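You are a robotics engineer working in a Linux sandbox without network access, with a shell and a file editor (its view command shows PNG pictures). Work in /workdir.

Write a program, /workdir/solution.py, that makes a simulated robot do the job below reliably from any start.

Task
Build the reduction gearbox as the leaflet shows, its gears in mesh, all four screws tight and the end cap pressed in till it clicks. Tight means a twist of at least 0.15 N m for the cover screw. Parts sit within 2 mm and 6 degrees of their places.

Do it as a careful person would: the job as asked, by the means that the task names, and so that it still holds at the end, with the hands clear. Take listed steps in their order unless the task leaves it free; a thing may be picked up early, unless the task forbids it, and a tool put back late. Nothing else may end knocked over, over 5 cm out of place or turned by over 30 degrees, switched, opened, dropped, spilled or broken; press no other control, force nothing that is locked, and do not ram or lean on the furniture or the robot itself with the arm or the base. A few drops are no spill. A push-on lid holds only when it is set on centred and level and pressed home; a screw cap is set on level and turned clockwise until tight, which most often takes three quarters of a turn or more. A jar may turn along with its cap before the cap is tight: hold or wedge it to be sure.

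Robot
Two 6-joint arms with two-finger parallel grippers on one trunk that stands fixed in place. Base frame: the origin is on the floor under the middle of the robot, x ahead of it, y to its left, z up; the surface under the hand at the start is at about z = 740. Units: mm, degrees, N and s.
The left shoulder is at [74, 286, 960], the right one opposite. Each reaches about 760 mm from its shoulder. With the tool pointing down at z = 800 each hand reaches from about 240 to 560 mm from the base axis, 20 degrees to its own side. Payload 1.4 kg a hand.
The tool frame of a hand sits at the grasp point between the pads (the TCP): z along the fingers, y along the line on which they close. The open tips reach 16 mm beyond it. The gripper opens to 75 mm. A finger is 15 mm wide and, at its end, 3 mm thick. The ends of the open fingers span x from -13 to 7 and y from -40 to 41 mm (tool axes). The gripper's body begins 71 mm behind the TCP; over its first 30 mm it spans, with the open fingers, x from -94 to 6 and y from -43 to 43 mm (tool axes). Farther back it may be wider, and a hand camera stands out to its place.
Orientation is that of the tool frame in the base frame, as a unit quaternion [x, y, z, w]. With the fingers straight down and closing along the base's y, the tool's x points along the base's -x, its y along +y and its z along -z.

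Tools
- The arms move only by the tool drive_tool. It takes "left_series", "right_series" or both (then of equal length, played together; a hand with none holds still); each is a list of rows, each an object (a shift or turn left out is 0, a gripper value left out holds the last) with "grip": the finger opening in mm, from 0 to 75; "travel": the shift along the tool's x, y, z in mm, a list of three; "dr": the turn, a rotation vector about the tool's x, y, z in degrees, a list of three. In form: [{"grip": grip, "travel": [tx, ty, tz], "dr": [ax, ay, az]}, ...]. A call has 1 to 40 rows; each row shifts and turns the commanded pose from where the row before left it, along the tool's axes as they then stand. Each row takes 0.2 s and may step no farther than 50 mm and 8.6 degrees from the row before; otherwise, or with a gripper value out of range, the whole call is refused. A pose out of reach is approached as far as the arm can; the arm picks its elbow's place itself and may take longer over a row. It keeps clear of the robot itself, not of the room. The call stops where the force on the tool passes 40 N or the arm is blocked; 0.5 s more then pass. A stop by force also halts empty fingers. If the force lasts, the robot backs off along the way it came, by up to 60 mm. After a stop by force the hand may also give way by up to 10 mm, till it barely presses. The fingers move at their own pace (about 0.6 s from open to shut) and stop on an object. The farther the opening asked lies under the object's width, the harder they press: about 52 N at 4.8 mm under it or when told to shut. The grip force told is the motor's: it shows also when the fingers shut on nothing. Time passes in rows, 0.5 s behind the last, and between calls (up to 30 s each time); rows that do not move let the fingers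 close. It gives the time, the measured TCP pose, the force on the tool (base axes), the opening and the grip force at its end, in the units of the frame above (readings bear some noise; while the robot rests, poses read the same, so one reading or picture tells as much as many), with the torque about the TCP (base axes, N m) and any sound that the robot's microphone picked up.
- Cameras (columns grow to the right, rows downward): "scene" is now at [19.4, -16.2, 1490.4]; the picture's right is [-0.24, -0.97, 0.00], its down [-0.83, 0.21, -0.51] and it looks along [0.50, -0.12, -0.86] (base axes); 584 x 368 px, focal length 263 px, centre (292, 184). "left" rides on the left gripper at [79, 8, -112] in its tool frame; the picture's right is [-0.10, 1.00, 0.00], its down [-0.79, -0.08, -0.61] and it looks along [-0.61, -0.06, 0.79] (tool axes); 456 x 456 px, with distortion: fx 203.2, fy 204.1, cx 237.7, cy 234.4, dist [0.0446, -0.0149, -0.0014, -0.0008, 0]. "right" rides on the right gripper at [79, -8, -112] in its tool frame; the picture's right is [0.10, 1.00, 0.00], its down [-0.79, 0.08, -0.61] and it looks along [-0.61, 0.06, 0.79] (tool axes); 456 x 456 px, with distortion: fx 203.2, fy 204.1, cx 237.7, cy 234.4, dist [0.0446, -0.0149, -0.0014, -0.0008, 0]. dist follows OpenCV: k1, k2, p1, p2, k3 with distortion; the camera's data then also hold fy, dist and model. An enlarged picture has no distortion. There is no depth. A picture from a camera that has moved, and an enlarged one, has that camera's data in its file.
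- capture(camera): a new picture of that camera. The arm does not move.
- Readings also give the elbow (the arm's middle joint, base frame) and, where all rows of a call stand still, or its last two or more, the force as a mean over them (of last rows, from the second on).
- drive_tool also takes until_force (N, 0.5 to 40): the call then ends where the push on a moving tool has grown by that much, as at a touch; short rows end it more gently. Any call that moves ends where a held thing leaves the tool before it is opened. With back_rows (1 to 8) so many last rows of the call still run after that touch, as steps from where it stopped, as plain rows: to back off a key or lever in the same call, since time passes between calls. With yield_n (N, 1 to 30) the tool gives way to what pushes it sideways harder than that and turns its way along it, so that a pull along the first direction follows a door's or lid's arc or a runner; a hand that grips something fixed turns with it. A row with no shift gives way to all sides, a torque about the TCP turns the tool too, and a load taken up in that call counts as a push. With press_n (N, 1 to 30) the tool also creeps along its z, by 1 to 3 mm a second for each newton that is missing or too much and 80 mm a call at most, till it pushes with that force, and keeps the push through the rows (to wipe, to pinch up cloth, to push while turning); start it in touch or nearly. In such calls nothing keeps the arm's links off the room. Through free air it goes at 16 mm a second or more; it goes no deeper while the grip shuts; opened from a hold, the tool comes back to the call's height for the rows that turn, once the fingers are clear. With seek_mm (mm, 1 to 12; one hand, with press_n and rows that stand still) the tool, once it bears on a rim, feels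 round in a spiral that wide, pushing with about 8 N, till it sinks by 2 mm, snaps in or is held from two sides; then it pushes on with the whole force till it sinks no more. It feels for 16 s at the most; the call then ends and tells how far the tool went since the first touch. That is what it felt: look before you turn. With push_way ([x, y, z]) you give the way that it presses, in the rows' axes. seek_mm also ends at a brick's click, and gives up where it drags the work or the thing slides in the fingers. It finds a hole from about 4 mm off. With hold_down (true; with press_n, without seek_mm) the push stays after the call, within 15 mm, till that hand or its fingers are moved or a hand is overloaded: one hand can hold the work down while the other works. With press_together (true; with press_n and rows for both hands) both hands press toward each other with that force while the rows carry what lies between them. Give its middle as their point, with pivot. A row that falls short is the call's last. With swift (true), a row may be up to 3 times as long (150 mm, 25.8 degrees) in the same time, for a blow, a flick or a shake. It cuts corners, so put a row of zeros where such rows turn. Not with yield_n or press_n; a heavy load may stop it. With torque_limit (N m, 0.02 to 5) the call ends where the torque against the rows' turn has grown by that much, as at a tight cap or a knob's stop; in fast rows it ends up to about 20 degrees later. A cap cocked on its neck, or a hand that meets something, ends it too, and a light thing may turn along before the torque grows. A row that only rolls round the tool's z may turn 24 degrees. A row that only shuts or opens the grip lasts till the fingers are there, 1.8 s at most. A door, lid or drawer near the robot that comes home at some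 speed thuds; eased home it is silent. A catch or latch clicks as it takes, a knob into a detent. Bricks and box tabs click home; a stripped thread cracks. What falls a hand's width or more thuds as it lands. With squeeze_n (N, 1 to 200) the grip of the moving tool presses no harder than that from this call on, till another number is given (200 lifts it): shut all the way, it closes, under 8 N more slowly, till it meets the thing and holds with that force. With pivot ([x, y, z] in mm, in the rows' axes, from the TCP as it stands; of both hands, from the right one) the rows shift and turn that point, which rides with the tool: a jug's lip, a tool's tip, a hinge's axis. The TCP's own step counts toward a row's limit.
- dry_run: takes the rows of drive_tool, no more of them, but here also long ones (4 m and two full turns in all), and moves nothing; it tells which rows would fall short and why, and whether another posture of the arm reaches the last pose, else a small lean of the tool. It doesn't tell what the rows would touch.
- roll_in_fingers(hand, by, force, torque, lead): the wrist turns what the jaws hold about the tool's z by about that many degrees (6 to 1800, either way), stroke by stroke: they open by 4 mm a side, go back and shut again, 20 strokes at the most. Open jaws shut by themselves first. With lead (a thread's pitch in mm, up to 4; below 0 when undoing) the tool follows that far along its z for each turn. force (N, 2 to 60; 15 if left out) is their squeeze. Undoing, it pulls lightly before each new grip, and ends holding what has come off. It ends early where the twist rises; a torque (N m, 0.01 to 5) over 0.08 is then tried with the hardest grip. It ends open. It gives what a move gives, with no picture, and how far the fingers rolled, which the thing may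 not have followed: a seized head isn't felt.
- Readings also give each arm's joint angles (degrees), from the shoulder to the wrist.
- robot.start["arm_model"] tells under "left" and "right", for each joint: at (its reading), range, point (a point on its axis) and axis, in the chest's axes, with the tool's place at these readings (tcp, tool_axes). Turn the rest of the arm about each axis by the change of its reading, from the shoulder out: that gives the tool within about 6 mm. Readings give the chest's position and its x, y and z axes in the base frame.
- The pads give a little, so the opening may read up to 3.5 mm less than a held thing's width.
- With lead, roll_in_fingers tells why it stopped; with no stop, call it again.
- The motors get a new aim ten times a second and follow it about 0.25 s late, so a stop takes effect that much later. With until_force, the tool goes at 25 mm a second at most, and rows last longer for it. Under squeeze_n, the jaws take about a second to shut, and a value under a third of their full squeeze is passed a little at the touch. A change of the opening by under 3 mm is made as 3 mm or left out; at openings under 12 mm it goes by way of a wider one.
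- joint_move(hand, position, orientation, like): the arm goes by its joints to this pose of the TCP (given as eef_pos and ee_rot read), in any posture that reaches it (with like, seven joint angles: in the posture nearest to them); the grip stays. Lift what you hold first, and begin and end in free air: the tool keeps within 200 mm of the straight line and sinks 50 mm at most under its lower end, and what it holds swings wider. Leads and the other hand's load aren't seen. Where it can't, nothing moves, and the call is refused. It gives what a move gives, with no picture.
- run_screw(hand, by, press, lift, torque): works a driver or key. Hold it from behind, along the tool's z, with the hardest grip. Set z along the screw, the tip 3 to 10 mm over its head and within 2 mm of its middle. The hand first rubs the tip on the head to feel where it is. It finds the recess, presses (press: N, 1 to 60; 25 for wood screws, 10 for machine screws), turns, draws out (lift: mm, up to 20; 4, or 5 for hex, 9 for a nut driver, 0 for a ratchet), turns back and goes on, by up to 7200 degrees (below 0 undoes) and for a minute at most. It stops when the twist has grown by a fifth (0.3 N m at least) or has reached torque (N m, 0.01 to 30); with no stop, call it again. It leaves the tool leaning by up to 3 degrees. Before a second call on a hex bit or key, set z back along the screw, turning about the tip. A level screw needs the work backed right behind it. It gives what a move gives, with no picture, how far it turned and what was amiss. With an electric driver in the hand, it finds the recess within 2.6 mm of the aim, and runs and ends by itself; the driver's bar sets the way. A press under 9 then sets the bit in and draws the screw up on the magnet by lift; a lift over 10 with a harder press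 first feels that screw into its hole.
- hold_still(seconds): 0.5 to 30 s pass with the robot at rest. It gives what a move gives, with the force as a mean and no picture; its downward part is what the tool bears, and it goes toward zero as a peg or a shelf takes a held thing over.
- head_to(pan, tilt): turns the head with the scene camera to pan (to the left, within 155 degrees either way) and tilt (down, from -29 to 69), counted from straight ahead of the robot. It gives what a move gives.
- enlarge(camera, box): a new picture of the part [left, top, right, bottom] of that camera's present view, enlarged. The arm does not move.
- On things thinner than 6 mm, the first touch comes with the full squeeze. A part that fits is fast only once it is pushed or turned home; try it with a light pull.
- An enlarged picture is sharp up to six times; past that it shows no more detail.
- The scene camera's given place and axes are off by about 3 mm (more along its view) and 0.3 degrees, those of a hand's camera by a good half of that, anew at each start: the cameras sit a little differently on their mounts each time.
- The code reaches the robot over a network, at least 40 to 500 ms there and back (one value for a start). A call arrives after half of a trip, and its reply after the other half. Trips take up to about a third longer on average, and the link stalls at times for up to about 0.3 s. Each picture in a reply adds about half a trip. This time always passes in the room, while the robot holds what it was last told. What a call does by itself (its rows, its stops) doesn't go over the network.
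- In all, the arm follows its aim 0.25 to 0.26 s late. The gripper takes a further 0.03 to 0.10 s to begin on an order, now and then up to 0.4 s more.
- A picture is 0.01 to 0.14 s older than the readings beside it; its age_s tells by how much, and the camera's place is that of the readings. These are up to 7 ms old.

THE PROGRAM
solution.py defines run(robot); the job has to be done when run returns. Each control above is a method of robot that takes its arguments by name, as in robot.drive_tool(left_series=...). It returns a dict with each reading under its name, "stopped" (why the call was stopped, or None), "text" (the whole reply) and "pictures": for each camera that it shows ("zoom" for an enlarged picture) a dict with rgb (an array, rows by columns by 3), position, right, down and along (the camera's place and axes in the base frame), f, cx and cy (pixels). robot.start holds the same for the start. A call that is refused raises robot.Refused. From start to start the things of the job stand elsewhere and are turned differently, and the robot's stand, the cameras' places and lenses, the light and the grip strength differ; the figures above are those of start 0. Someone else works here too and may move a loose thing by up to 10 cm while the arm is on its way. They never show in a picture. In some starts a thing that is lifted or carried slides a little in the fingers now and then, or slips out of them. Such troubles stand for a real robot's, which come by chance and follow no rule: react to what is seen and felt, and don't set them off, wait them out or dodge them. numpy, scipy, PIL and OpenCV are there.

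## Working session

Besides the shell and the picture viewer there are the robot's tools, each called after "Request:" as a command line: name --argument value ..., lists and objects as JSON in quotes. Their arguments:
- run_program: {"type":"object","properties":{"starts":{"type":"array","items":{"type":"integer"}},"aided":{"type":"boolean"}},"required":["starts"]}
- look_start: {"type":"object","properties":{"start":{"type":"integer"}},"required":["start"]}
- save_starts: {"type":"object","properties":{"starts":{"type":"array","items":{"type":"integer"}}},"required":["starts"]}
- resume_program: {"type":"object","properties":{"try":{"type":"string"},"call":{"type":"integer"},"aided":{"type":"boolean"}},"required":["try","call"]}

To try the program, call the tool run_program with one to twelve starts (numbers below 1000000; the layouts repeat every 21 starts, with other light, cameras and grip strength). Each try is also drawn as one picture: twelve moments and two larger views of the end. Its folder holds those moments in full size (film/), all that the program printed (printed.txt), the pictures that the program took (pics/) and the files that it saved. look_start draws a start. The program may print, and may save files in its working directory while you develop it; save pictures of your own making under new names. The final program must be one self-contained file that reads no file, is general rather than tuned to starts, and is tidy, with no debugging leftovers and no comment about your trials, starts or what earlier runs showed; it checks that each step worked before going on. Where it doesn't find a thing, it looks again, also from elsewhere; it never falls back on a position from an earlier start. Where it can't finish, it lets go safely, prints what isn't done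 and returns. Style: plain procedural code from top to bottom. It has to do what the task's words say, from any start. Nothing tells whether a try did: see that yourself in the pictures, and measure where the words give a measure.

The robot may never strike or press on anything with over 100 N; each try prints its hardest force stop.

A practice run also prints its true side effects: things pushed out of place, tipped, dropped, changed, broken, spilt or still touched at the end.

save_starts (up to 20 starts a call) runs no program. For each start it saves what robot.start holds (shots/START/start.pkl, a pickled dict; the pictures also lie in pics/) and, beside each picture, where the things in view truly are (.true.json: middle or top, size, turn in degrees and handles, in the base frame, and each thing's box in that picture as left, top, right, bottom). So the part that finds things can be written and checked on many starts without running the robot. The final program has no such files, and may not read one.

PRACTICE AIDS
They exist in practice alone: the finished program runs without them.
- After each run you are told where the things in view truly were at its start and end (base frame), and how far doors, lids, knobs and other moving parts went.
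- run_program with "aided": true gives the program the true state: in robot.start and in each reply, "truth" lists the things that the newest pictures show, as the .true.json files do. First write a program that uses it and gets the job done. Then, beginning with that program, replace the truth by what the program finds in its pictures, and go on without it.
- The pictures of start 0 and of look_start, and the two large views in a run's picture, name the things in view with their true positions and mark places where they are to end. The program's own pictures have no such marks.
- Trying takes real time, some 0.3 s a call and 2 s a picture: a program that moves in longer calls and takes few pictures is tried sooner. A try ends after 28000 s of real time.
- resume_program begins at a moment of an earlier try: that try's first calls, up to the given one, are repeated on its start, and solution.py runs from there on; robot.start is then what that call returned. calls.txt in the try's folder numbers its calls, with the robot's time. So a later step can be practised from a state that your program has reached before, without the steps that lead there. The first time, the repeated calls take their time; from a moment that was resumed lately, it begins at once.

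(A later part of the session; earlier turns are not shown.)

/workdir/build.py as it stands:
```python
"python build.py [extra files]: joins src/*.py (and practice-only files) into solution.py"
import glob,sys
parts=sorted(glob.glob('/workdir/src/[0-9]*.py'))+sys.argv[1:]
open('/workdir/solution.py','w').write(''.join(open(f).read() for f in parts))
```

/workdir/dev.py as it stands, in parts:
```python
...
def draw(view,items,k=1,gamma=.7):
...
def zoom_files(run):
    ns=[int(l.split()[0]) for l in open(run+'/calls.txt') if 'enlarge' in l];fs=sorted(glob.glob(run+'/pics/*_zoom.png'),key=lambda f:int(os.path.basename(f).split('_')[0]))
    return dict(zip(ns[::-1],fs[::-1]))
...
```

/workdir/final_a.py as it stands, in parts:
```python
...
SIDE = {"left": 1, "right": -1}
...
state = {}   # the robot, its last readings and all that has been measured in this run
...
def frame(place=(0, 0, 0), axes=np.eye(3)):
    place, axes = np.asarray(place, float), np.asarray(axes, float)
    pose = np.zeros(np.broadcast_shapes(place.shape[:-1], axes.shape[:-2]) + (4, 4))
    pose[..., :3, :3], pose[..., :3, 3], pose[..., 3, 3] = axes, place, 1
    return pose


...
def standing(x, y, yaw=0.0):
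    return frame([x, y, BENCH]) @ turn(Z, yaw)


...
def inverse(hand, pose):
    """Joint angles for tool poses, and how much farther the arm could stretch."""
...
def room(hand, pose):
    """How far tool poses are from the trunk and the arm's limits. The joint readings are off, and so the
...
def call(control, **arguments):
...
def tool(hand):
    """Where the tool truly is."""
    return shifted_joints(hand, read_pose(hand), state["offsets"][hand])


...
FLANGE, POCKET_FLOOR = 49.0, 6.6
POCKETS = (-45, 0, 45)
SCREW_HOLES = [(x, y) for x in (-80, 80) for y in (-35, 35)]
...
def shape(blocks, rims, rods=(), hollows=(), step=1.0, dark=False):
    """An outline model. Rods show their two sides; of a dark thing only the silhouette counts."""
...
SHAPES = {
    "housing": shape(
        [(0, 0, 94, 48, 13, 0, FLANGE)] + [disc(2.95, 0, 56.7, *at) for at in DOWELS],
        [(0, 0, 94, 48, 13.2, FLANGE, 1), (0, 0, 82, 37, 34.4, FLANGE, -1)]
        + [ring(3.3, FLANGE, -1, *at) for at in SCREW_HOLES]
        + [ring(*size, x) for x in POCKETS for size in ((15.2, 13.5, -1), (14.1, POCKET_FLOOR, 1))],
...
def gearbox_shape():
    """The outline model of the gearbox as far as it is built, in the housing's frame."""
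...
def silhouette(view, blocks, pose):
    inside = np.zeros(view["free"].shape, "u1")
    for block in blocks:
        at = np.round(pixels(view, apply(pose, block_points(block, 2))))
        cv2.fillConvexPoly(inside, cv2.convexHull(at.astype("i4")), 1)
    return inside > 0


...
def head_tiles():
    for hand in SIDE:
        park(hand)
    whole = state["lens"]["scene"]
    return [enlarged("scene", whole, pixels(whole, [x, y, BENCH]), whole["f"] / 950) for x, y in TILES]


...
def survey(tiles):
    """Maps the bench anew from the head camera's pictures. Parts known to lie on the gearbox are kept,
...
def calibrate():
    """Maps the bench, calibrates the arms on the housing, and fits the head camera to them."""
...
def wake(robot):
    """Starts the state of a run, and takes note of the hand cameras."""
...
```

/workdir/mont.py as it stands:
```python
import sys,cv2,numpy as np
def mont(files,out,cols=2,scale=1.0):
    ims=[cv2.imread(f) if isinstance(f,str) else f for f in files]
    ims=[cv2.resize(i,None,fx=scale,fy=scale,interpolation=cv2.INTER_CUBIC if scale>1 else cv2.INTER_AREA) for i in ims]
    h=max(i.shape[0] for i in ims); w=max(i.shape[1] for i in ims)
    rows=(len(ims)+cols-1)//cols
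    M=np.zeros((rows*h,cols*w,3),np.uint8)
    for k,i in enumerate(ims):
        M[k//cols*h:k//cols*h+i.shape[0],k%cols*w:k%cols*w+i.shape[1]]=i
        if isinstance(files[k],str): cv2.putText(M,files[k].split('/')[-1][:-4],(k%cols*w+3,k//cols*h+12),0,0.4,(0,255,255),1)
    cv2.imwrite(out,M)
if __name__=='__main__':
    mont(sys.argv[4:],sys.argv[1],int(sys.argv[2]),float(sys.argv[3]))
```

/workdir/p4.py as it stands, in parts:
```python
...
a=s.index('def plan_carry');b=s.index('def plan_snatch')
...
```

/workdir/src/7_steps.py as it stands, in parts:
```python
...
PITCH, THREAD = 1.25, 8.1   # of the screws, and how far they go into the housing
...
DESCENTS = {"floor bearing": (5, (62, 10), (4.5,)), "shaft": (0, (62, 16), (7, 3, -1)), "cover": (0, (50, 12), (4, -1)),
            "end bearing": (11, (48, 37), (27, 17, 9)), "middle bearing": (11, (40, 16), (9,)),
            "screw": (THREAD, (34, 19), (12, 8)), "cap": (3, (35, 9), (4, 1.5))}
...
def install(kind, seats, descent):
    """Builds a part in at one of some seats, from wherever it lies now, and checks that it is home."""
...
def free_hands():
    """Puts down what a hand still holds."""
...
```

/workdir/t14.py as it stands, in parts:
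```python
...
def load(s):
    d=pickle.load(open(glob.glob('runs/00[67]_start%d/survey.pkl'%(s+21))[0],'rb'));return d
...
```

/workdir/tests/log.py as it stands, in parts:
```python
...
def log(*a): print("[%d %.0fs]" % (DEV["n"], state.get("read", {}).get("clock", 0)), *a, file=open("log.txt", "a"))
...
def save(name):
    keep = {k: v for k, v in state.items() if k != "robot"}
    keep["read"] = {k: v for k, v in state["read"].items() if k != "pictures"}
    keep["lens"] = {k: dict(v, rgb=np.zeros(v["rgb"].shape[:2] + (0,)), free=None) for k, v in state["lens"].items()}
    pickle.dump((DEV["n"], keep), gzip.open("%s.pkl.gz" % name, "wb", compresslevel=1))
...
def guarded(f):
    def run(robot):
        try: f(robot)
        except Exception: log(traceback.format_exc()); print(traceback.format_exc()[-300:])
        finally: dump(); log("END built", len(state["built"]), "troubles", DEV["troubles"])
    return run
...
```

Request:
resume_program --try "059_start196" --call 794 --aided true

```text
start 196: the program ran to its end; ended at 1790 s after 3 calls; force stops 0; side effects: none; picture: runs/060_start196/film.png
truly, at the start (base frame, mm): gearbox housing middle [486.0, -152.0, 769.0], turned -103.0 degrees; sealed bearing middle [370.0, -7.0, 744.0], turned -110.0 degrees; sealed bearing middle [502.0, 108.0, 744.0], turned 61.0 degrees; sealed bearing middle [312.0, 62.0, 744.0], turned -163.0 degrees; sealed bearing middle [332.0, -83.0, 744.0], turned 28.0 degrees; sealed bearing middle [312.0, 237.0, 744.0], turned 97.0 degrees; sealed bearing middle [452.0, 269.0, 744.0], turned 116.0 degrees; output shaft middle [405.0, 86.0, 780.0], turned -178.0 degrees; cluster gear shaft middle [352.0, -96.0, 768.0], turned -64.0 degrees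; input pinion shaft middle [584.0, 204.0, 780.0], turned -177.0 degrees; gearbox cover middle [554.0, -372.0, 749.0], turned 102.0 degrees; end cap middle [654.0, -175.0, 746.0], turned 133.0 degrees; cover screw middle [443.0, -300.0, 745.0], turned -74.0 degrees; cover screw middle [427.0, -343.0, 745.0], turned 79.0 degrees; cover screw middle [460.0, -419.0, 745.0], turned -43.0 degrees; cover screw middle [506.0, -535.0, 745.0], turned -97.0 degrees
truly, at the end (base frame, mm): gearbox housing middle [459.0, -65.0, 769.0], turned -70.0 degrees; sealed bearing middle [474.0, -107.0, 800.0], turned 171.0 degrees; sealed bearing middle [443.0, -22.0, 800.0], turned 87.0 degrees; sealed bearing middle [458.0, -65.0, 800.0], turned 73.0 degrees; output shaft middle [475.0, -107.0, 788.0], turned 171.0 degrees; input pinion shaft middle [443.0, -22.0, 788.0], turned 172.0 degrees; gearbox cover middle [459.0, -65.0, 799.0], turned -70.0 degrees; end cap middle [654.0, -175.0, 746.0], turned 133.0 degrees; cover screw middle [506.0, -535.0, 745.0], turned -97.0 degrees; red hex key middle [440.0, -490.0, 796.0], turned -90.0 degrees
76.9], [330.3, 421.9, 141.4]], 'axis': [[0.0, 0.0, -1.0], [-0.4102, 0.912, 0.0], [0.0, 0.0, 0.0], [-0.4102, 0.912, 0.0], [-0.4102, 0.912, 0.0], [0.912, 0.4102, 0.0056], [-0.0021, -0.0091, 1.0]], 'slides': [False, False, False, False, False, False, False], 'tcp': [286.6, 422.9, 10.3], 'tool_axes': [[-1.0, -0.0029, -0.0021], [-0.0029, 1.0, 0.0091], [0.0021, 0.0091, -1.0]]}, 'right': {'at': [16.65, 14.06, 0.0, 90.99, 74.8, 89.77, 16.53], 'range': [[-148.0, 173.0], [-88.0, 118.0], [0.0, 0.0], [2.0, 175.0], [-88.0, 88.0], [2.0, 178.0], [-118.0, 118.0]], 'point': [[60.0, -300.0, -40.9], [79.2, -294.2, 0.0], [79.2, -294.2, 0.0], [140.6, -275.9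, 256.1], [382.2, -203.6, 250.4], [420.2, -192.2, 176.5], [382.4, -203.4, 141.1]], 'axis': [[0.0, 0.0, 1.0], [-0.2866, 0.9581, 0.0], [0.0, 0.0, 0.0], [-0.2866, 0.9581, 0.0], [-0.2866, 0.9581, 0.0], [-0.9581, -0.2866, -0.0026], [0.0013, 0.0046, -1.0]], 'slides': [False, False, False, False, False, False, False], 'tcp': [338.6, -202.9, 10.1], 'tool_axes': [[-1.0, -0.0022, -0.0013], [-0.0022, 1.0, 0.0046], [0.0013, 0.0046, -1.0]]}}
{'name': 'gearbox housing', 'centre': [459.0, -65.0, 769.0], 'size': [188.0, 96.0, 57.0], 'yaw': -70.0, 'tilt': 0, 'foot_top_z': [740.0, 797.0]}
{'name': 'sealed bearing', 'centre': [474.0, -107.0, 800.0], 'size': [28.0, 28.0, 8.0], 'yaw': 171.0, 'tilt': 0, 'foot_top_z': [796.0, 804.0]}
{'name': 'sealed bearing', 'centre': [443.0, -22.0, 800.0], 'size': [28.0, 28.0, 8.0], 'yaw': 87.0, 'tilt': 0, 'foot_top_z': [796.0, 804.0]}
{'name': 'sealed bearing', 'centre': [458.0, -65.0, 800.0], 'size': [28.0, 28.0, 8.0], 'yaw': 73.0, 'tilt': 0, 'foot_top_z': [796.0, 804.0]}
{'name': 'output shaft', 'centre': [475.0, -107.0, 788.0], 'size': [62.0, 62.0, 80.0], 'yaw': 171.0, 'tilt': 0, 'foot_top_z': [748.0, 828.0]}
{'name': 'input pinion shaft', 'centre': [443.0, -22.0, 788.0], 'size': [35.0, 35.0, 80.0], 'yaw': 172.0, 'tilt': 0, 'foot_top_z': [748.0, 828.0]}
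{'name': 'gearbox cover', 'centre': [459.0, -65.0, 799.0], 'size': [188.0, 96.0, 18.0], 'yaw': -70.0, 'tilt': 0, 'foot_top_z': [790.0, 808.0]}
{'name': 'end cap', 'centre': [654.0, -175.0, 746.0], 'size': [34.0, 34.0, 12.0], 'yaw': 133.0, 'tilt': 0, 'foot_top_z': [740.0, 752.0]}
{'name': 'cover screw', 'centre': [506.0, -535.0, 745.0], 'size': [13.0, 13.0, 24.0], 'yaw': -97.0, 'tilt': 78, 'foot_top_z': [735.0, 756.0]}
{'name': 'red hex key', 'centre': [440.0, -490.0, 796.0], 'size': [76.0, 16.0, 100.0], 'yaw': -90.0, 'tilt': 0, 'foot_top_z': [746.0, 846.0]}
```

```bash
cd /workdir; cp final_a.py solution.py; ls runs | tail -2
```

```text
059_start203
060_start196
```

```bash
cd /workdir; cut -c1-260 runs/060_start196/printed.txt | head -40; ls runs/060_start196/pics | tail; python - <<'E'
import cv2,glob
from mont import mont
fs=sorted(glob.glob('/workdir/runs/060_start196/pics/*.png'))[-3:]
mont([cv2.resize(cv2.imread(f),None,fx=1.4,fy=1.4,interpolation=cv2.INTER_CUBIC) for f in fs],'v/a.png',3,1)
E
```

```text
stopped None
text clock: 1788.2
left_eef_pos: [82.7, 558.4, 1000.8]
left_ee_rot: [-0.678, 0.734, -0.005, -0.028]
left_contact_force: [0.5, 0.9, 0.3]
left_mean force: [-0.18, 0.28, -0.11]
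left_wrist_torque: [0.01, 0.02, 0.04]
left_opening: 9.9
left_grip_force: 0.1
left_joint angles: [-84.2, 9.5, 0.0, 90.1, 83.1, 91.6, 1.4]
left_elbow: [66.0, 363.0, 1220.0]
right_eef_pos: [97.4, -570.9, 1004.5]
right_ee_rot: [0.647, 0.763, -0.001, 0.0]
right_contact_force: [0.4, -3.0, -0.3]
right_mean force: [-0.06, -3.1, 1.27]
right_wrist_torque: [0.04, 0.0, -0.01]
right_opening: 74.9
right_grip_force: 0.1
right_joint angles: [-81.9, 10.1, 0.0, 88.0, 81.8, 90.1, -1.3]
right_elbow: [68.9, -365.9, 1219.9]
right joints allow a turn about the tool's z of: [120.0, -120.0]
chest position: [-0.0, -0.1, 960.0]
chest axes: [[1.0, 0.0, 0.0], [0.0, 1.0, 0.0], [0.0, 0.0, 1.0]]
head pan, tilt: [-0.1, 58.1]
clock 1788.2
left_eef_pos [82.7, 558.4, 1000.8]
left_ee_rot [-0.678, 0.734, -0.005, -0.028]
left_contact_force [0.5, 0.9, 0.3]
left_mean force [-0.18, 0.28, -0.11]
left_wrist_torque [0.01, 0.02, 0.04]
left_opening 9.9
left_grip_force 0.1
left_joint angles [-84.2, 9.5, 0.0, 90.1, 83.1, 91.6, 1.4]
left_elbow [66.0, 363.0, 1220.0]
right_eef_pos [97.4, -570.9, 1004.5]
right_ee_rot [0.647, 0.763, -0.001, 0.0]
right_contact_force [0.4, -3.0, -0.3]
right_mean force [-0.06, -3.1, 1.27]
right_wrist_torque [0.04, 0.0, -0.01]
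right_opening 74.9
854_scene.json
854_scene.png
855_right.json
855_right.png
856_left.json
856_left.png
```

View /workdir/v/a.png

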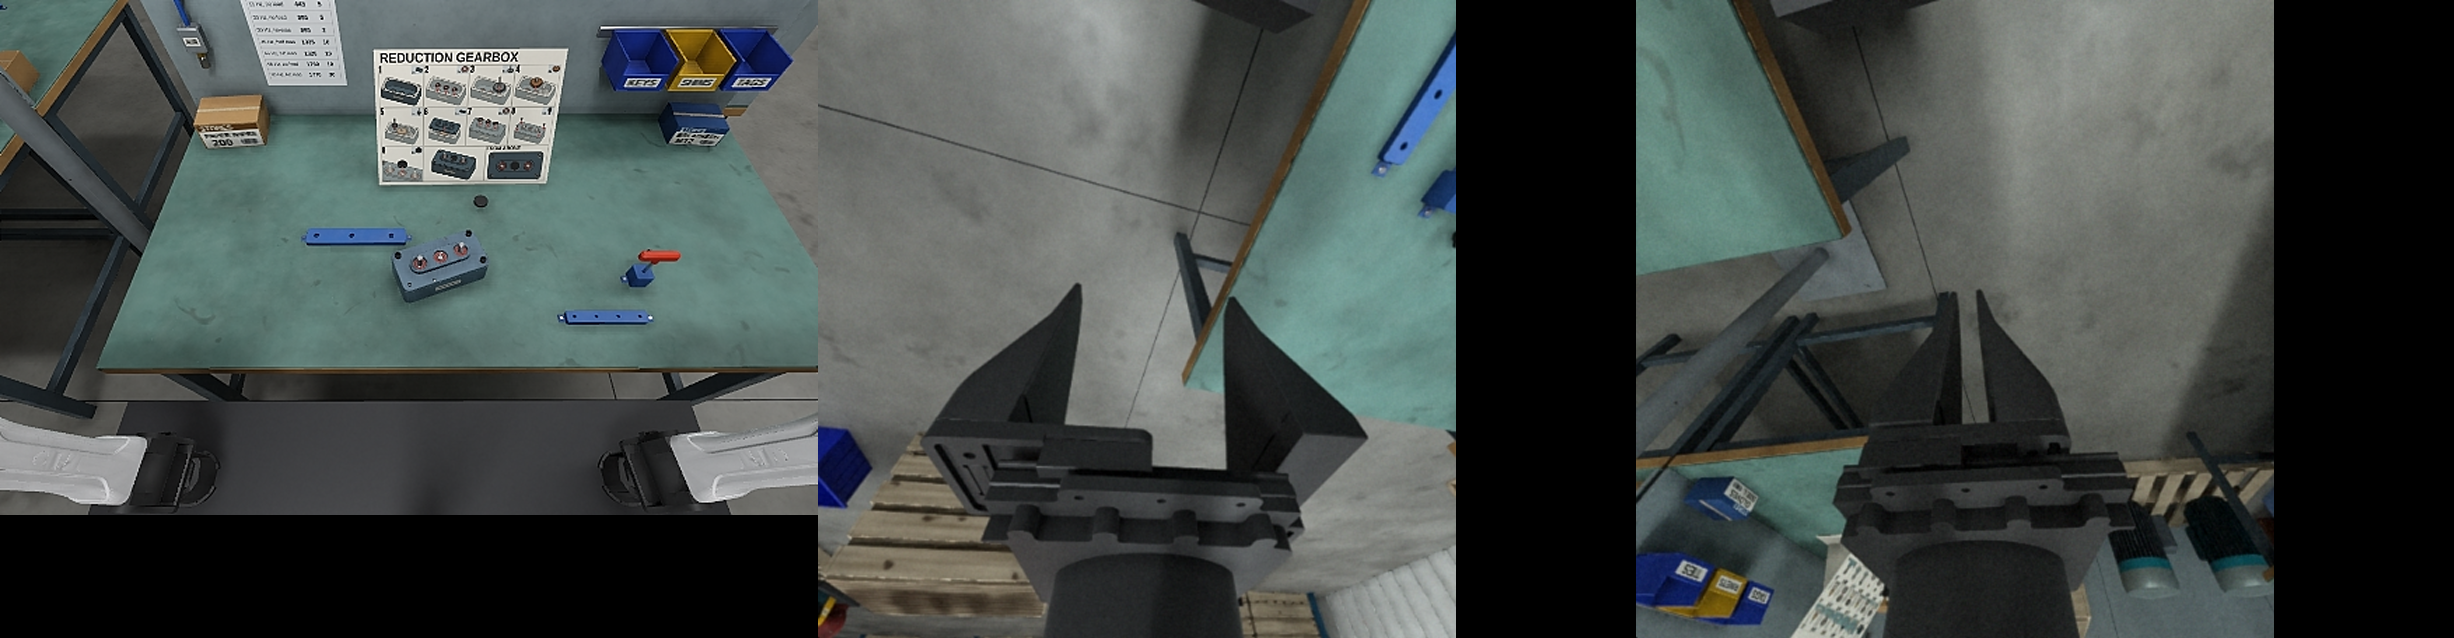

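```bash
cd /workdir; grep -nE "SCAN|scanned|TROUBLE|END" runs/052_start175/log.txt | cut -c1-200 | tail; cat > tests/e196.py <<'E'


import inspect as _inspect_mod
def rebuild(robot):
    pics = {c: robot.capture(camera=c)["pictures"][c] for c in SIDE}
    robot.start["pictures"] = pics
    wake(robot); state["parked"] = {"left", "right"}; state["attempt"] = 0
    state["housing"]["pose"] = standing(459, -65, 110)
    b = [("bearing", frame([x, 0, POCKET_FLOOR])) for x in POCKETS]
    b += [("output", frame([-45, 0, POCKET_FLOOR])), ("cluster", frame([0, 0, POCKET_FLOOR])), ("pinion", frame([45, 0, POCKET_FLOOR])), ("cover", frame([0, 0, FLANGE]))]
    b += [("bearing", frame([x, 0, FLANGE + 6])) for x in POCKETS] + [("screw", frame([x, y, FLANGE - THREAD])) for x, y in SCREW_HOLES[:3]]
    state["built"] = b
    real = globals()["match"]; G = gearbox_shape()
    def swap(f): return lambda view, model, *a, **k: f(view, G if model is SHAPES["housing"] else model, *a, **k)
    keep = {n: globals()[n] for n in ("match", "fit")}
    for n, f in keep.items(): globals()[n] = swap(f)
    state.update(shunned=[]); calibrate()
    globals().update(keep)
    save("rebuilt")

@wrap
def _move(old, hand, poses, **k):
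    try: return old(hand, poses, **k)
    except Trouble:
        log("  MOVE failed", hand, "at", tool(hand)[:3, 3].round(), "joints", inverse(hand, tool(hand))[0].round(), "F", state["read"][hand + "_contact_force"], "goal", poses[-1][:3, 3].round(), inverse(hand, poses[-1])[0].round())
        for p in poses: log("      ", p[:3, 3].round(), inverse(hand, p)[0].round(), "room %.0f" % room(hand, p))
        call("capture", camera="scene"); call("capture", camera=hand); log("  captured")
        raise

def run(robot):
    rebuild(robot)
    for state["attempt"] in range(1, 5):
        try:
            survey(head_tiles())
            install("screw", [frame([80, 35, FLANGE - THREAD])], DESCENTS["screw"]); log("DONE"); break
        except Trouble:
            state["shunned"] += [tool(hand) for hand in SIDE if hand not in state["parked"]]
            free_hands()
run = guarded(run)
E
python build.py tests/log.py tests/e196.py
```

```text
280:[367 563s] TROUBLE stopped in row 8 (left hand): the held thing left the tool; the commanded pose is now the measured one < ['require', 'move', 'travel', 'insert', 'install', 'f']
494:[700 1165s]  SCAN screw
495:[707 1187s]  scanned [array([ 509., -555.,  743.])]
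505:[720 1204s] TROUBLE the fingers have missed the screw < ['pick', 'fetch', 'install', 'f', 'persist', 'run']
507:[727 1209s]  SCAN gearbox screw
511:[731 1227s] TROUBLE the screw isn't seen in its seat < ['inspect', 'search_gearbox', 'install', 'f', 'persist', 'run']
514:[733 1227s]  scanned []
515:[733 1227s]  SCAN screw
516:[739 1246s]  scanned [array([ 507., -546.,  744.])]
604:[864 1491s] END built 15 troubles 3
```

Request:
resume_program --try "059_start196" --call 794

```text
start 196: the program ran to its end; ended at 2346 s after 106 calls; force stops 2, the hardest at 40 N; side effects: gb cover is still touched; picture: runs/061_start196/film.png
truly, at the start (base frame, mm): gearbox housing middle [486.0, -152.0, 769.0], turned -103.0 degrees; sealed bearing middle [370.0, -7.0, 744.0], turned -110.0 degrees; sealed bearing middle [502.0, 108.0, 744.0], turned 61.0 degrees; sealed bearing middle [312.0, 62.0, 744.0], turned -163.0 degrees; sealed bearing middle [332.0, -83.0, 744.0], turned 28.0 degrees; sealed bearing middle [312.0, 237.0, 744.0], turned 97.0 degrees; sealed bearing middle [452.0, 269.0, 744.0], turned 116.0 degrees; output shaft middle [405.0, 86.0, 780.0], turned -178.0 degrees; cluster gear shaft middle [352.0, -96.0, 768.0], turned -64.0 degrees; input pinion shaft middle [584.0, 204.0, 780.0], turned -177.0 degrees; gearbox cover middle [554.0, -372.0, 749.0], turned 102.0 degrees; end cap middle [654.0, -175.0, 746.0], turned 133.0 degrees; cover screw middle [443.0, -300.0, 745.0], turned -74.0 degrees; cover screw middle [427.0, -343.0, 745.0], turned 79.0 degrees; cover screw middle [460.0, -419.0, 745.0], turned -43.0 degrees; cover screw middle [506.0, -535.0, 745.0], turned -97.0 degrees
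truly, at the end (base frame, mm): gearbox housing middle [459.0, -65.0, 769.0], turned -70.0 degrees; sealed bearing middle [474.0, -107.0, 800.0], turned 171.0 degrees; sealed bearing middle [443.0, -22.0, 800.0], turned 87.0 degrees; sealed bearing middle [458.0, -65.0, 800.0], turned 73.0 degrees; output shaft middle [475.0, -107.0, 788.0], turned 171.0 degrees; cluster gear shaft middle [458.0, -65.0, 776.0], turned -50.0 degrees; input pinion shaft middle [443.0, -22.0, 788.0], turned 172.0 degrees; gearbox cover middle [459.0, -65.0, 799.0], turned -70.0 degrees; end cap middle [654.0, -175.0, 746.0], turned 133.0 degrees; cover screw middle [519.0, -128.0, 794.0], turned -126.0 degrees; cover screw middle [454.0, -152.0, 794.0], turned 99.0 degrees; cover screw middle [464.0, 22.0, 794.0], turned 152.0 degrees; cover screw middle [506.0, -535.0, 745.0], turned -97.0 degrees; leaflet middle [808.0, -135.0, 873.0], turned -89.0 degrees
```

```bash
cd /workdir; cp final_a.py solution.py; d=$(ls -d runs/* | tail -1); echo $d; cut -c1-220 $d/log.txt | head -150
```

```text
runs/061_start196
[8 1791s]  SURVEY 21s yaw 110.1 hou[456 -66] cap[ 647 -175]
[12 1825s]    offsets left [ 0.9 -0.5  0.3 -2.9 -0.3 -1.2] misses [1.]
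[14 1838s]    offsets left [ 0.5 -0.7  1.  -3.1 -1.3 -1.2] misses [3.3 0.8]
[16 1849s]    offsets left [ 0.6 -0.5  0.8 -3.1 -1.2 -1.1] misses [3.2 1.  0.3]
[18 1859s]    offsets left [ 0.2  0.1 -0.1 -2.8 -1.7 -1.7] misses [3.5 0.3 0.4 1.1]
[22 1881s]    offsets right [-0.9  0.2 -0.2  0.   0.4  0. ] misses [3.5 0.3 0.4 1.1 0.1]
[24 1892s]    offsets right [-1.   0.1  0.2 -0.2  0.5  0.4] misses [3.5 0.3 0.5 1.1 1.1 1.4]
[26 1906s]    offsets right [-1.   0.   0.3 -0.4  0.4  0.3] misses [3.5 0.3 0.5 1.1 0.8 1.6 0.7]
[28 1919s]    offsets right [-1.2 -0.   0.5 -0.5  0.2  0.4] misses [3.5 0.3 0.5 1.1 0.9 2.2 1.1 1.1]
[28 1919s]  SURVEY 19s yaw 108.9 hou[465 -74] cap[ 655 -187]
[35 1953s]  SURVEY 20s yaw 108.9 hou[466 -74] cap[ 655 -187]
[35 1953s]  SCAN gearbox screw
[37 1983s]    look r gearbox q 0.91 [ 1.3  0.9  0.6 -0.5 -0.5  0.2]
[38 1983s]    look r screw q 0.20 None
[39 1983s]    look r screw q 0.33 None
[39 1983s] TROUBLE the screw isn't seen in its seat < ['inspect', 'search_gearbox', 'install', 'f', 'run', 'run']
[40 1983s]    look r gearbox q 0.90 [ 0.8 -0.5  0.6 -0.5 -0.6 -0. ]
[41 1983s]    look r screw q 0.66 [  0.2   8.2  60.9 134.3  -1.3 -33.4]
[41 1983s]  scanned ['[47.92  8.24 72.92] lean 74.2']
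[41 1983s]  plan screw [441. -31. 813.] lean 74 left cost 6.99 stage [328.  45. 743.] lean 74 w 13 gap 6 tilts 18 19 4.5s
[41 1983s]  PICK screw left
[44 2021s]    look l screw q 0.49 [ 0.5 -9.9 10.9  3.6 -0.5 -2.2]
[46 2024s]    look l screw q 0.42 [-1.9  8.8 -3.6  8.  -0.2 -2.3]
[46 2024s]   REPLAN
[46 2024s]  plan screw [447. -35. 813.] lean 73 right cost 4.42 stage [318.  27. 743.] lean 73 w 13 gap 6 tilts 5 5 4.4s
[46 2024s]  PICK screw right
[49 2043s]    look r screw q 0.36 None
[51 2046s]    look r screw q 0.36 None
[52 2048s] TROUBLE the screw isn't where it was < ['locate', 'pick', 'fetch', 'install', 'f', 'run']
[59 2054s]  SURVEY 24s yaw 108.9 hou[466 -74] cap[ 655 -187]
[59 2054s]  SCAN gearbox screw
[61 2089s]    look r gearbox q 0.87 [ 0.7  0.7  0.3 -0.6 -0.3  0.2]
[62 2089s]    look r screw q 0.24 None
[63 2089s]    look r screw q 0.30 None
[63 2089s] TROUBLE the screw isn't seen in its seat < ['inspect', 'search_gearbox', 'install', 'f', 'run', 'run']
[64 2089s]    look r gearbox q 0.86 [ 0.6 -0.   0.2 -0.3 -0.5 -0. ]
[65 2089s]    look r screw q 0.66 [ -2.2   9.8  61.1 131.5   4.7 -20.3]
[65 2089s]  scanned ['[47.55  9.77 75.31] lean 84.9']
[65 2089s]  plan screw [439. -32. 815.] lean 85 left cost 10.61 stage [324.  26. 745.] lean 85 w 13 gap 6 tilts 19 21 3.8s
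[65 2089s]  SNATCH [439. -32. 743.] cost inf
[65 2089s]  RAKE plan [439. -32. 743.] cost inf
[65 2089s]  PICK screw left
[68 2142s]    look l screw q 0.00 None
[70 2145s]    look l screw q 0.38 None
[71 2148s] TROUBLE the screw isn't where it was < ['locate', 'pick', 'fetch', 'install', 'f', 'run']
[78 2156s]  SURVEY 24s yaw 108.9 hou[466 -74] cap[ 655 -187]
[78 2156s]  SCAN gearbox screw
[80 2190s]    look r gearbox q 0.92 [ 1.   0.9  0.  -0.5 -0.5  0.2]
[81 2190s]    look r screw q 0.29 None
[82 2190s]    look r screw q 0.35 None
[82 2190s] TROUBLE the screw isn't seen in its seat < ['inspect', 'search_gearbox', 'install', 'f', 'run', 'run']
[83 2190s]    look r gearbox q 0.92 [ 0.9 -0.1 -0.2 -0.4 -0.6  0. ]
[84 2190s]    look r screw q 0.67 [ -0.1   7.9  63.2 139.3   3.2 -20.2]
[84 2190s]  scanned ['[50.04  7.87 73.7 ] lean 85.5']
[84 2190s]  plan screw [440. -29. 814.] lean 85 left cost 9.44 stage [324.  26. 745.] lean 85 w 13 gap 6 tilts 20 21 4.7s
[84 2190s]  SNATCH [440. -29. 743.] cost inf
[84 2190s]  RAKE plan [440. -29. 743.] cost inf
[84 2190s]  PICK screw left
[86 2246s] STOP stopped in row 34 (left hand): the force on the tool passed its limit at 40 N (the reading
[86 2246s] TROUBLE stopped in row 34 (left hand): the force on the tool passed its limit at 40 N (the readings are from after the stop); the commanded pose is now the measured one < ['require', 'move', 'travel', 'pick', 
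[86 2246s]   MOVE failed left at [454. -34. 826.] joints [36. 44. 82. 24. 77.  8.] F [-1.8, 2.4, 1.3] goal [456. -35. 807.] [36. 47. 83. 21. 77.  8.]
[86 2246s]        [  79.  560. 1004.] [-86.   4.  94.  78.  89.  -3.] room 14
[86 2246s]        [  79.  560. 1004.] [-86.   4.  94.  78.  89.  -3.] room 14
[86 2246s]        [ 102.  569. 1000.] [-82.   6.  93.  76.  88.  -2.] room 17
[86 2246s]        [127. 574. 995.] [-77.   7.  93.  75.  88.  -2.] room 21
[86 2246s]        [153. 578. 991.] [-73.   9.  92.  73.  88.  -1.] room 24
[86 2246s]        [180. 579. 987.] [-68.  10.  92.  71.  87.  -1.] room 27
[86 2246s]        [208. 577. 982.] [-64.  11.  91.  70.  87.  -1.] room 31
[86 2246s]        [236. 573. 978.] [-59.  13.  90.  68.  86.  -0.] room 34
[86 2246s]        [264. 566. 973.] [-55.  14.  90.  66.  86.   0.] room 38
[86 2246s]        [292. 556. 969.] [-50.  15.  89.  65.  85.   1.] room 41
[86 2246s]        [319. 543. 964.] [-46.  17.  88.  63.  85.   1.] room 44
[86 2246s]        [346. 527. 959.] [-41.  18.  88.  61.  85.   1.] room 48
[86 2246s]        [372. 509. 954.] [-37.  20.  87.  60.  84.   2.] room 51
[86 2246s]        [396. 488. 949.] [-32.  21.  86.  58.  84.   2.] room 54
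[86 2246s]        [419. 464. 944.] [-28.  22.  86.  56.  83.   2.] room 58
[86 2246s]        [441. 437. 939.] [-23.  24.  85.  55.  83.   3.] room 61
[86 2246s]        [460. 409. 934.] [-19.  25.  84.  53.  83.   3.] room 64
[86 2246s]        [476. 378. 929.] [-14.  26.  84.  51.  82.   4.] room 68
[86 2246s]        [491. 345. 924.] [-10.  28.  83.  50.  82.   4.] room 71
[86 2246s]        [502. 310. 919.] [-5. 29. 82. 48. 81.  4.] room 75
[86 2246s]        [510. 274. 914.] [-0. 31. 82. 46. 81.  5.] room 78
[86 2246s]        [516. 236. 908.] [ 4. 32. 81. 45. 80.  5.] room 81
[86 2246s]        [518. 198. 903.] [ 9. 33. 80. 43. 80.  5.] room 85
[86 2246s]        [516. 159. 898.] [13. 35. 80. 41. 80.  6.] room 83
[86 2246s]        [511. 120. 892.] [18. 36. 79. 40. 79.  6.] room 81
[86 2246s]        [503.  80. 887.] [22. 37. 78. 38. 79.  7.] room 80
[86 2246s]        [491.  41. 881.] [27. 39. 78. 36. 78.  7.] room 78
[86 2246s]        [475.   3. 876.] [31. 40. 77. 34. 78.  7.] room 77
[86 2246s]        [456. -35. 870.] [36. 42. 76. 33. 77.  8.] room 75
[86 2246s]        [456. -35. 870.] [36. 42. 76. 33. 77.  8.] room 75
[86 2246s]        [456. -35. 807.] [36. 47. 83. 21. 77.  8.] room 90
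[88 2246s]   captured
[95 2254s]  SURVEY 26s yaw 108.9 hou[466 -74] cap[ 655 -187]
[95 2254s]  SCAN gearbox screw
[97 2291s]    look r gearbox q 0.88 [ 0.9  0.5  0.1 -0.6 -0.5  0.1]
[98 2291s]    look r screw q 0.24 None
[99 2291s]    look r screw q 0.31 None
[99 2291s] TROUBLE the screw isn't seen in its seat < ['inspect', 'search_gearbox', 'install', 'f', 'run', 'run']
[100 2291s]    look r gearbox q 0.87 [ 0.9 -0.2  0.2 -0.5 -0.6 -0. ]
[101 2291s]    look r screw q 0.65 [ -4.5   9.1  59.9 132.3   1.8 -27. ]
[101 2291s]  scanned ['[45.93  9.09 77.31] lean 79.4']
[101 2291s]  plan screw [441. -33. 817.] lean 79 right cost 9.37 stage [358.  62. 744.] lean 79 w 13 gap 6 tilts 26 27 5.3s
[101 2291s]  SNATCH [441. -33. 743.] cost inf
[101 2291s]  RAKE plan [441. -33. 743.] cost inf
[101 2291s]  PICK screw right
[102 2345s] STOP stopped in row 26 (right hand): the force on the tool passed its limit at 40 N (the readin
[102 2345s] TROUBLE stopped in row 26 (right hand): the force on the tool passed its limit at 40 N (the readings are from after the stop); the commanded pose is now the measured one < ['require', 'move', 'travel', 'pick'
[102 2345s]   MOVE failed right at [461. -42. 827.] joints [ 34.  33. 103.  15. 107.  56.] F [0.0, 0.8, 5.5] goal [454. -43. 807.] [ 34.  35. 104.  14. 106.  57.]
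[102 2345s]        [471. -92. 907.] [ 32.  48.  53.  79.  90. -77.] room 18
[102 2345s]        [471. -92. 907.] [ 32.  48.  53.  79.  90. -77.] room 18
[102 2345s]        [470. -93. 905.] [ 32.  47.  56.  76.  91. -70.] room 23
[102 2345s]        [468. -93. 902.] [ 32.  46.  58.  73.  92. -63.] room 29
[102 2345s]        [466. -93. 899.] [ 33.  45.  60.  70.  92. -56.] room 35
[102 2345s]        [463. -93. 895.] [ 33.  44.  63.  67.  93. -49.] room 41
[102 2345s]        [461. -92. 892.] [ 33.  43.  65.  64.  94. -42.] room 47
[102 2345s]        [458. -90. 888.] [ 33.  42.  68.  61.  95. -35.] room 53
[102 2345s]        [456. -88. 884.] [ 33.  41.  70.  58.  96. -28.] room 58
[102 2345s]        [454. -85. 881.] [ 33.  40.  73.  55.  97. -21.] room 64
[102 2345s]        [452. -82. 877.] [ 33.  39.  75.  52.  98. -14.] room 70
[102 2345s]        [450. -78. 873.] [33. 38. 78. 50. 98. -7.] room 76
[102 2345s]        [449. -75. 870.] [33. 37. 80. 47. 99.  1.] room 82
[102 2345s]        [448. -71. 867.] [ 34.  36.  82.  44. 100.   8.] room 87
[102 2345s]        [448. -67. 864.] [ 34.  35.  85.  41. 101.  15.] room 93
[102 2345s]        [448. -62. 861.] [ 34.  34.  87.  38. 102.  22.] room 99
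[102 2345s]        [448. -58. 859.] [ 34.  33.  90.  35. 103.  29.] room 105
[102 2345s]        [449. -54. 857.] [ 34.  32.  92.  32. 104.  36.] room 111
[102 2345s]        [450. -50. 856.] [ 34.  31.  95.  29. 104.  43.] room 117
[102 2345s]        [452. -46. 855.] [ 34.  30.  97.  26. 105.  50.] room 122
[102 2345s]        [454. -43. 855.] [ 34.  30.  99.  23. 106.  57.] room 123
[102 2345s]        [454. -43. 855.] [ 34.  30.  99.  23. 106.  57.] room 123
[102 2345s]        [454. -43. 807.] [ 34.  35. 104.  14. 106.  57.] room 123
[104 2345s]   captured
[104 2345s] END built 13 troubles 8
```

```bash
cd /workdir; python show.py 061_196 41 65 84 101 44 46 c3 k1.3; grep -l "scanned \['" runs/0[3-5]*/log.txt | while read f; do echo $f; grep -nB3 "scanned \['" $f | cut -c1-140 | head -12; done | head -120
```

```text
runs/047_start164/log.txt
413-[607 1189s]    look r gearbox q 0.94 [ 0.3 -0.7  1.5 -0.4 -0.7  0.2]
414-[608 1189s]    look r bearing q 1.00 [ 0.1  0.6 -9.3  0.4  0.2  0. ]
415-[608 1189s]   INSPECT bearing [45.07  0.57 54.71] lean 0.5
416:[608 1189s]  scanned ['[45.07  0.57 54.71] lean 0.5']
runs/052_start176/log.txt
599-[857 1849s]    look l gearbox q 0.90 [-1.1 -0.9  1.7  0.1  0.3 -0.1]
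600-[858 1849s]    look l screw q 0.93 [ -0.1  -0.7 -11.3   0.8   0.9  -0. ]
601-[858 1849s]   INSPECT screw [ 79.95 -35.65  38.55] lean 1.2
602:[858 1849s]  scanned ['[ 79.95 -35.65  38.55] lean 1.2']
runs/052_start179/log.txt
325-[435 694s]    look r gearbox q 0.93 [-1.  -0.7  1.  -0.6 -0.1  0.1]
326-[436 694s]    look r bearing q 1.00 [-0.8 -0.7 -1.8 -6.2 11.6 -0. ]
327-[436 694s]   INSPECT bearing [-0.83 -0.66 62.17] lean 13.2
328:[436 694s]  scanned ['[-0.83 -0.66 62.17] lean 13.2']Traceback (most recent call last):
  File "/workdir/show.py", line 31, in <module>
    else: ims.append(overlay(run,int(a),k))
                     ~~~~~~~^^^^^^^^^^^^^^
  File "/workdir/show.py", line 12, in overlay
    f=files(run)[n]
      ~~~~~~~~~~^^^
KeyError: 41
```

View /workdir/v/a.png

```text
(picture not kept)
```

```bash
cd /workdir; cat > t81.py <<'E'
from dev import *
run='/workdir/runs/061_start196'
zf=zoom_files(run); F=pickle.load(open(run+'/fits.pkl','rb'))
ims=[]
for n in (41,65,84,101,44,46):
    mine=[x for x in F if x[0]==n]; b=max(mine,key=lambda x:x[6])
    rgb=cv2.imread(zf[n+796])[:,:,::-1].astype('f4')
    view=dict(rgb=cv2.GaussianBlur(rgb,(0,0),.7),pose=b[2],f=b[3],centre=b[4],free=np.ones(rgb.shape[:2],'f4'))
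    ins=silhouette(view,SHAPES['screw']['blocks'],b[5])
    print(n,b[1],b[6],np.median(view['rgb'][ins],0),np.median(view['rgb'],(0,1)))
    ims.append(draw(view,[('screw',b[5])],1.3))
mont(ims,'v/a.png',3,1)
E
python t81.py
```

```text
41 screw 0.664179104477612 [68.74 51.91 54.03] [70.75 94.02 96.81]
65 screw 0.6640625 [72.72 55.11 57.62] [ 76.38 101.54 104.5 ]
84 screw 0.671875 [70.63 54.28 57.22] [72.72 95.99 98.38]
101 screw 0.648 [74.11 56.13 58.05] [ 76.73 101.79 104.69]
44 screw 0.48760330578512395 [ 99.58 110.22 112.88] [ 80.59  98.19 105.5 ]
46 screw 0.422680412371134 [109.38 100.17 101.89] [ 94.32 110.54 120.56]
```

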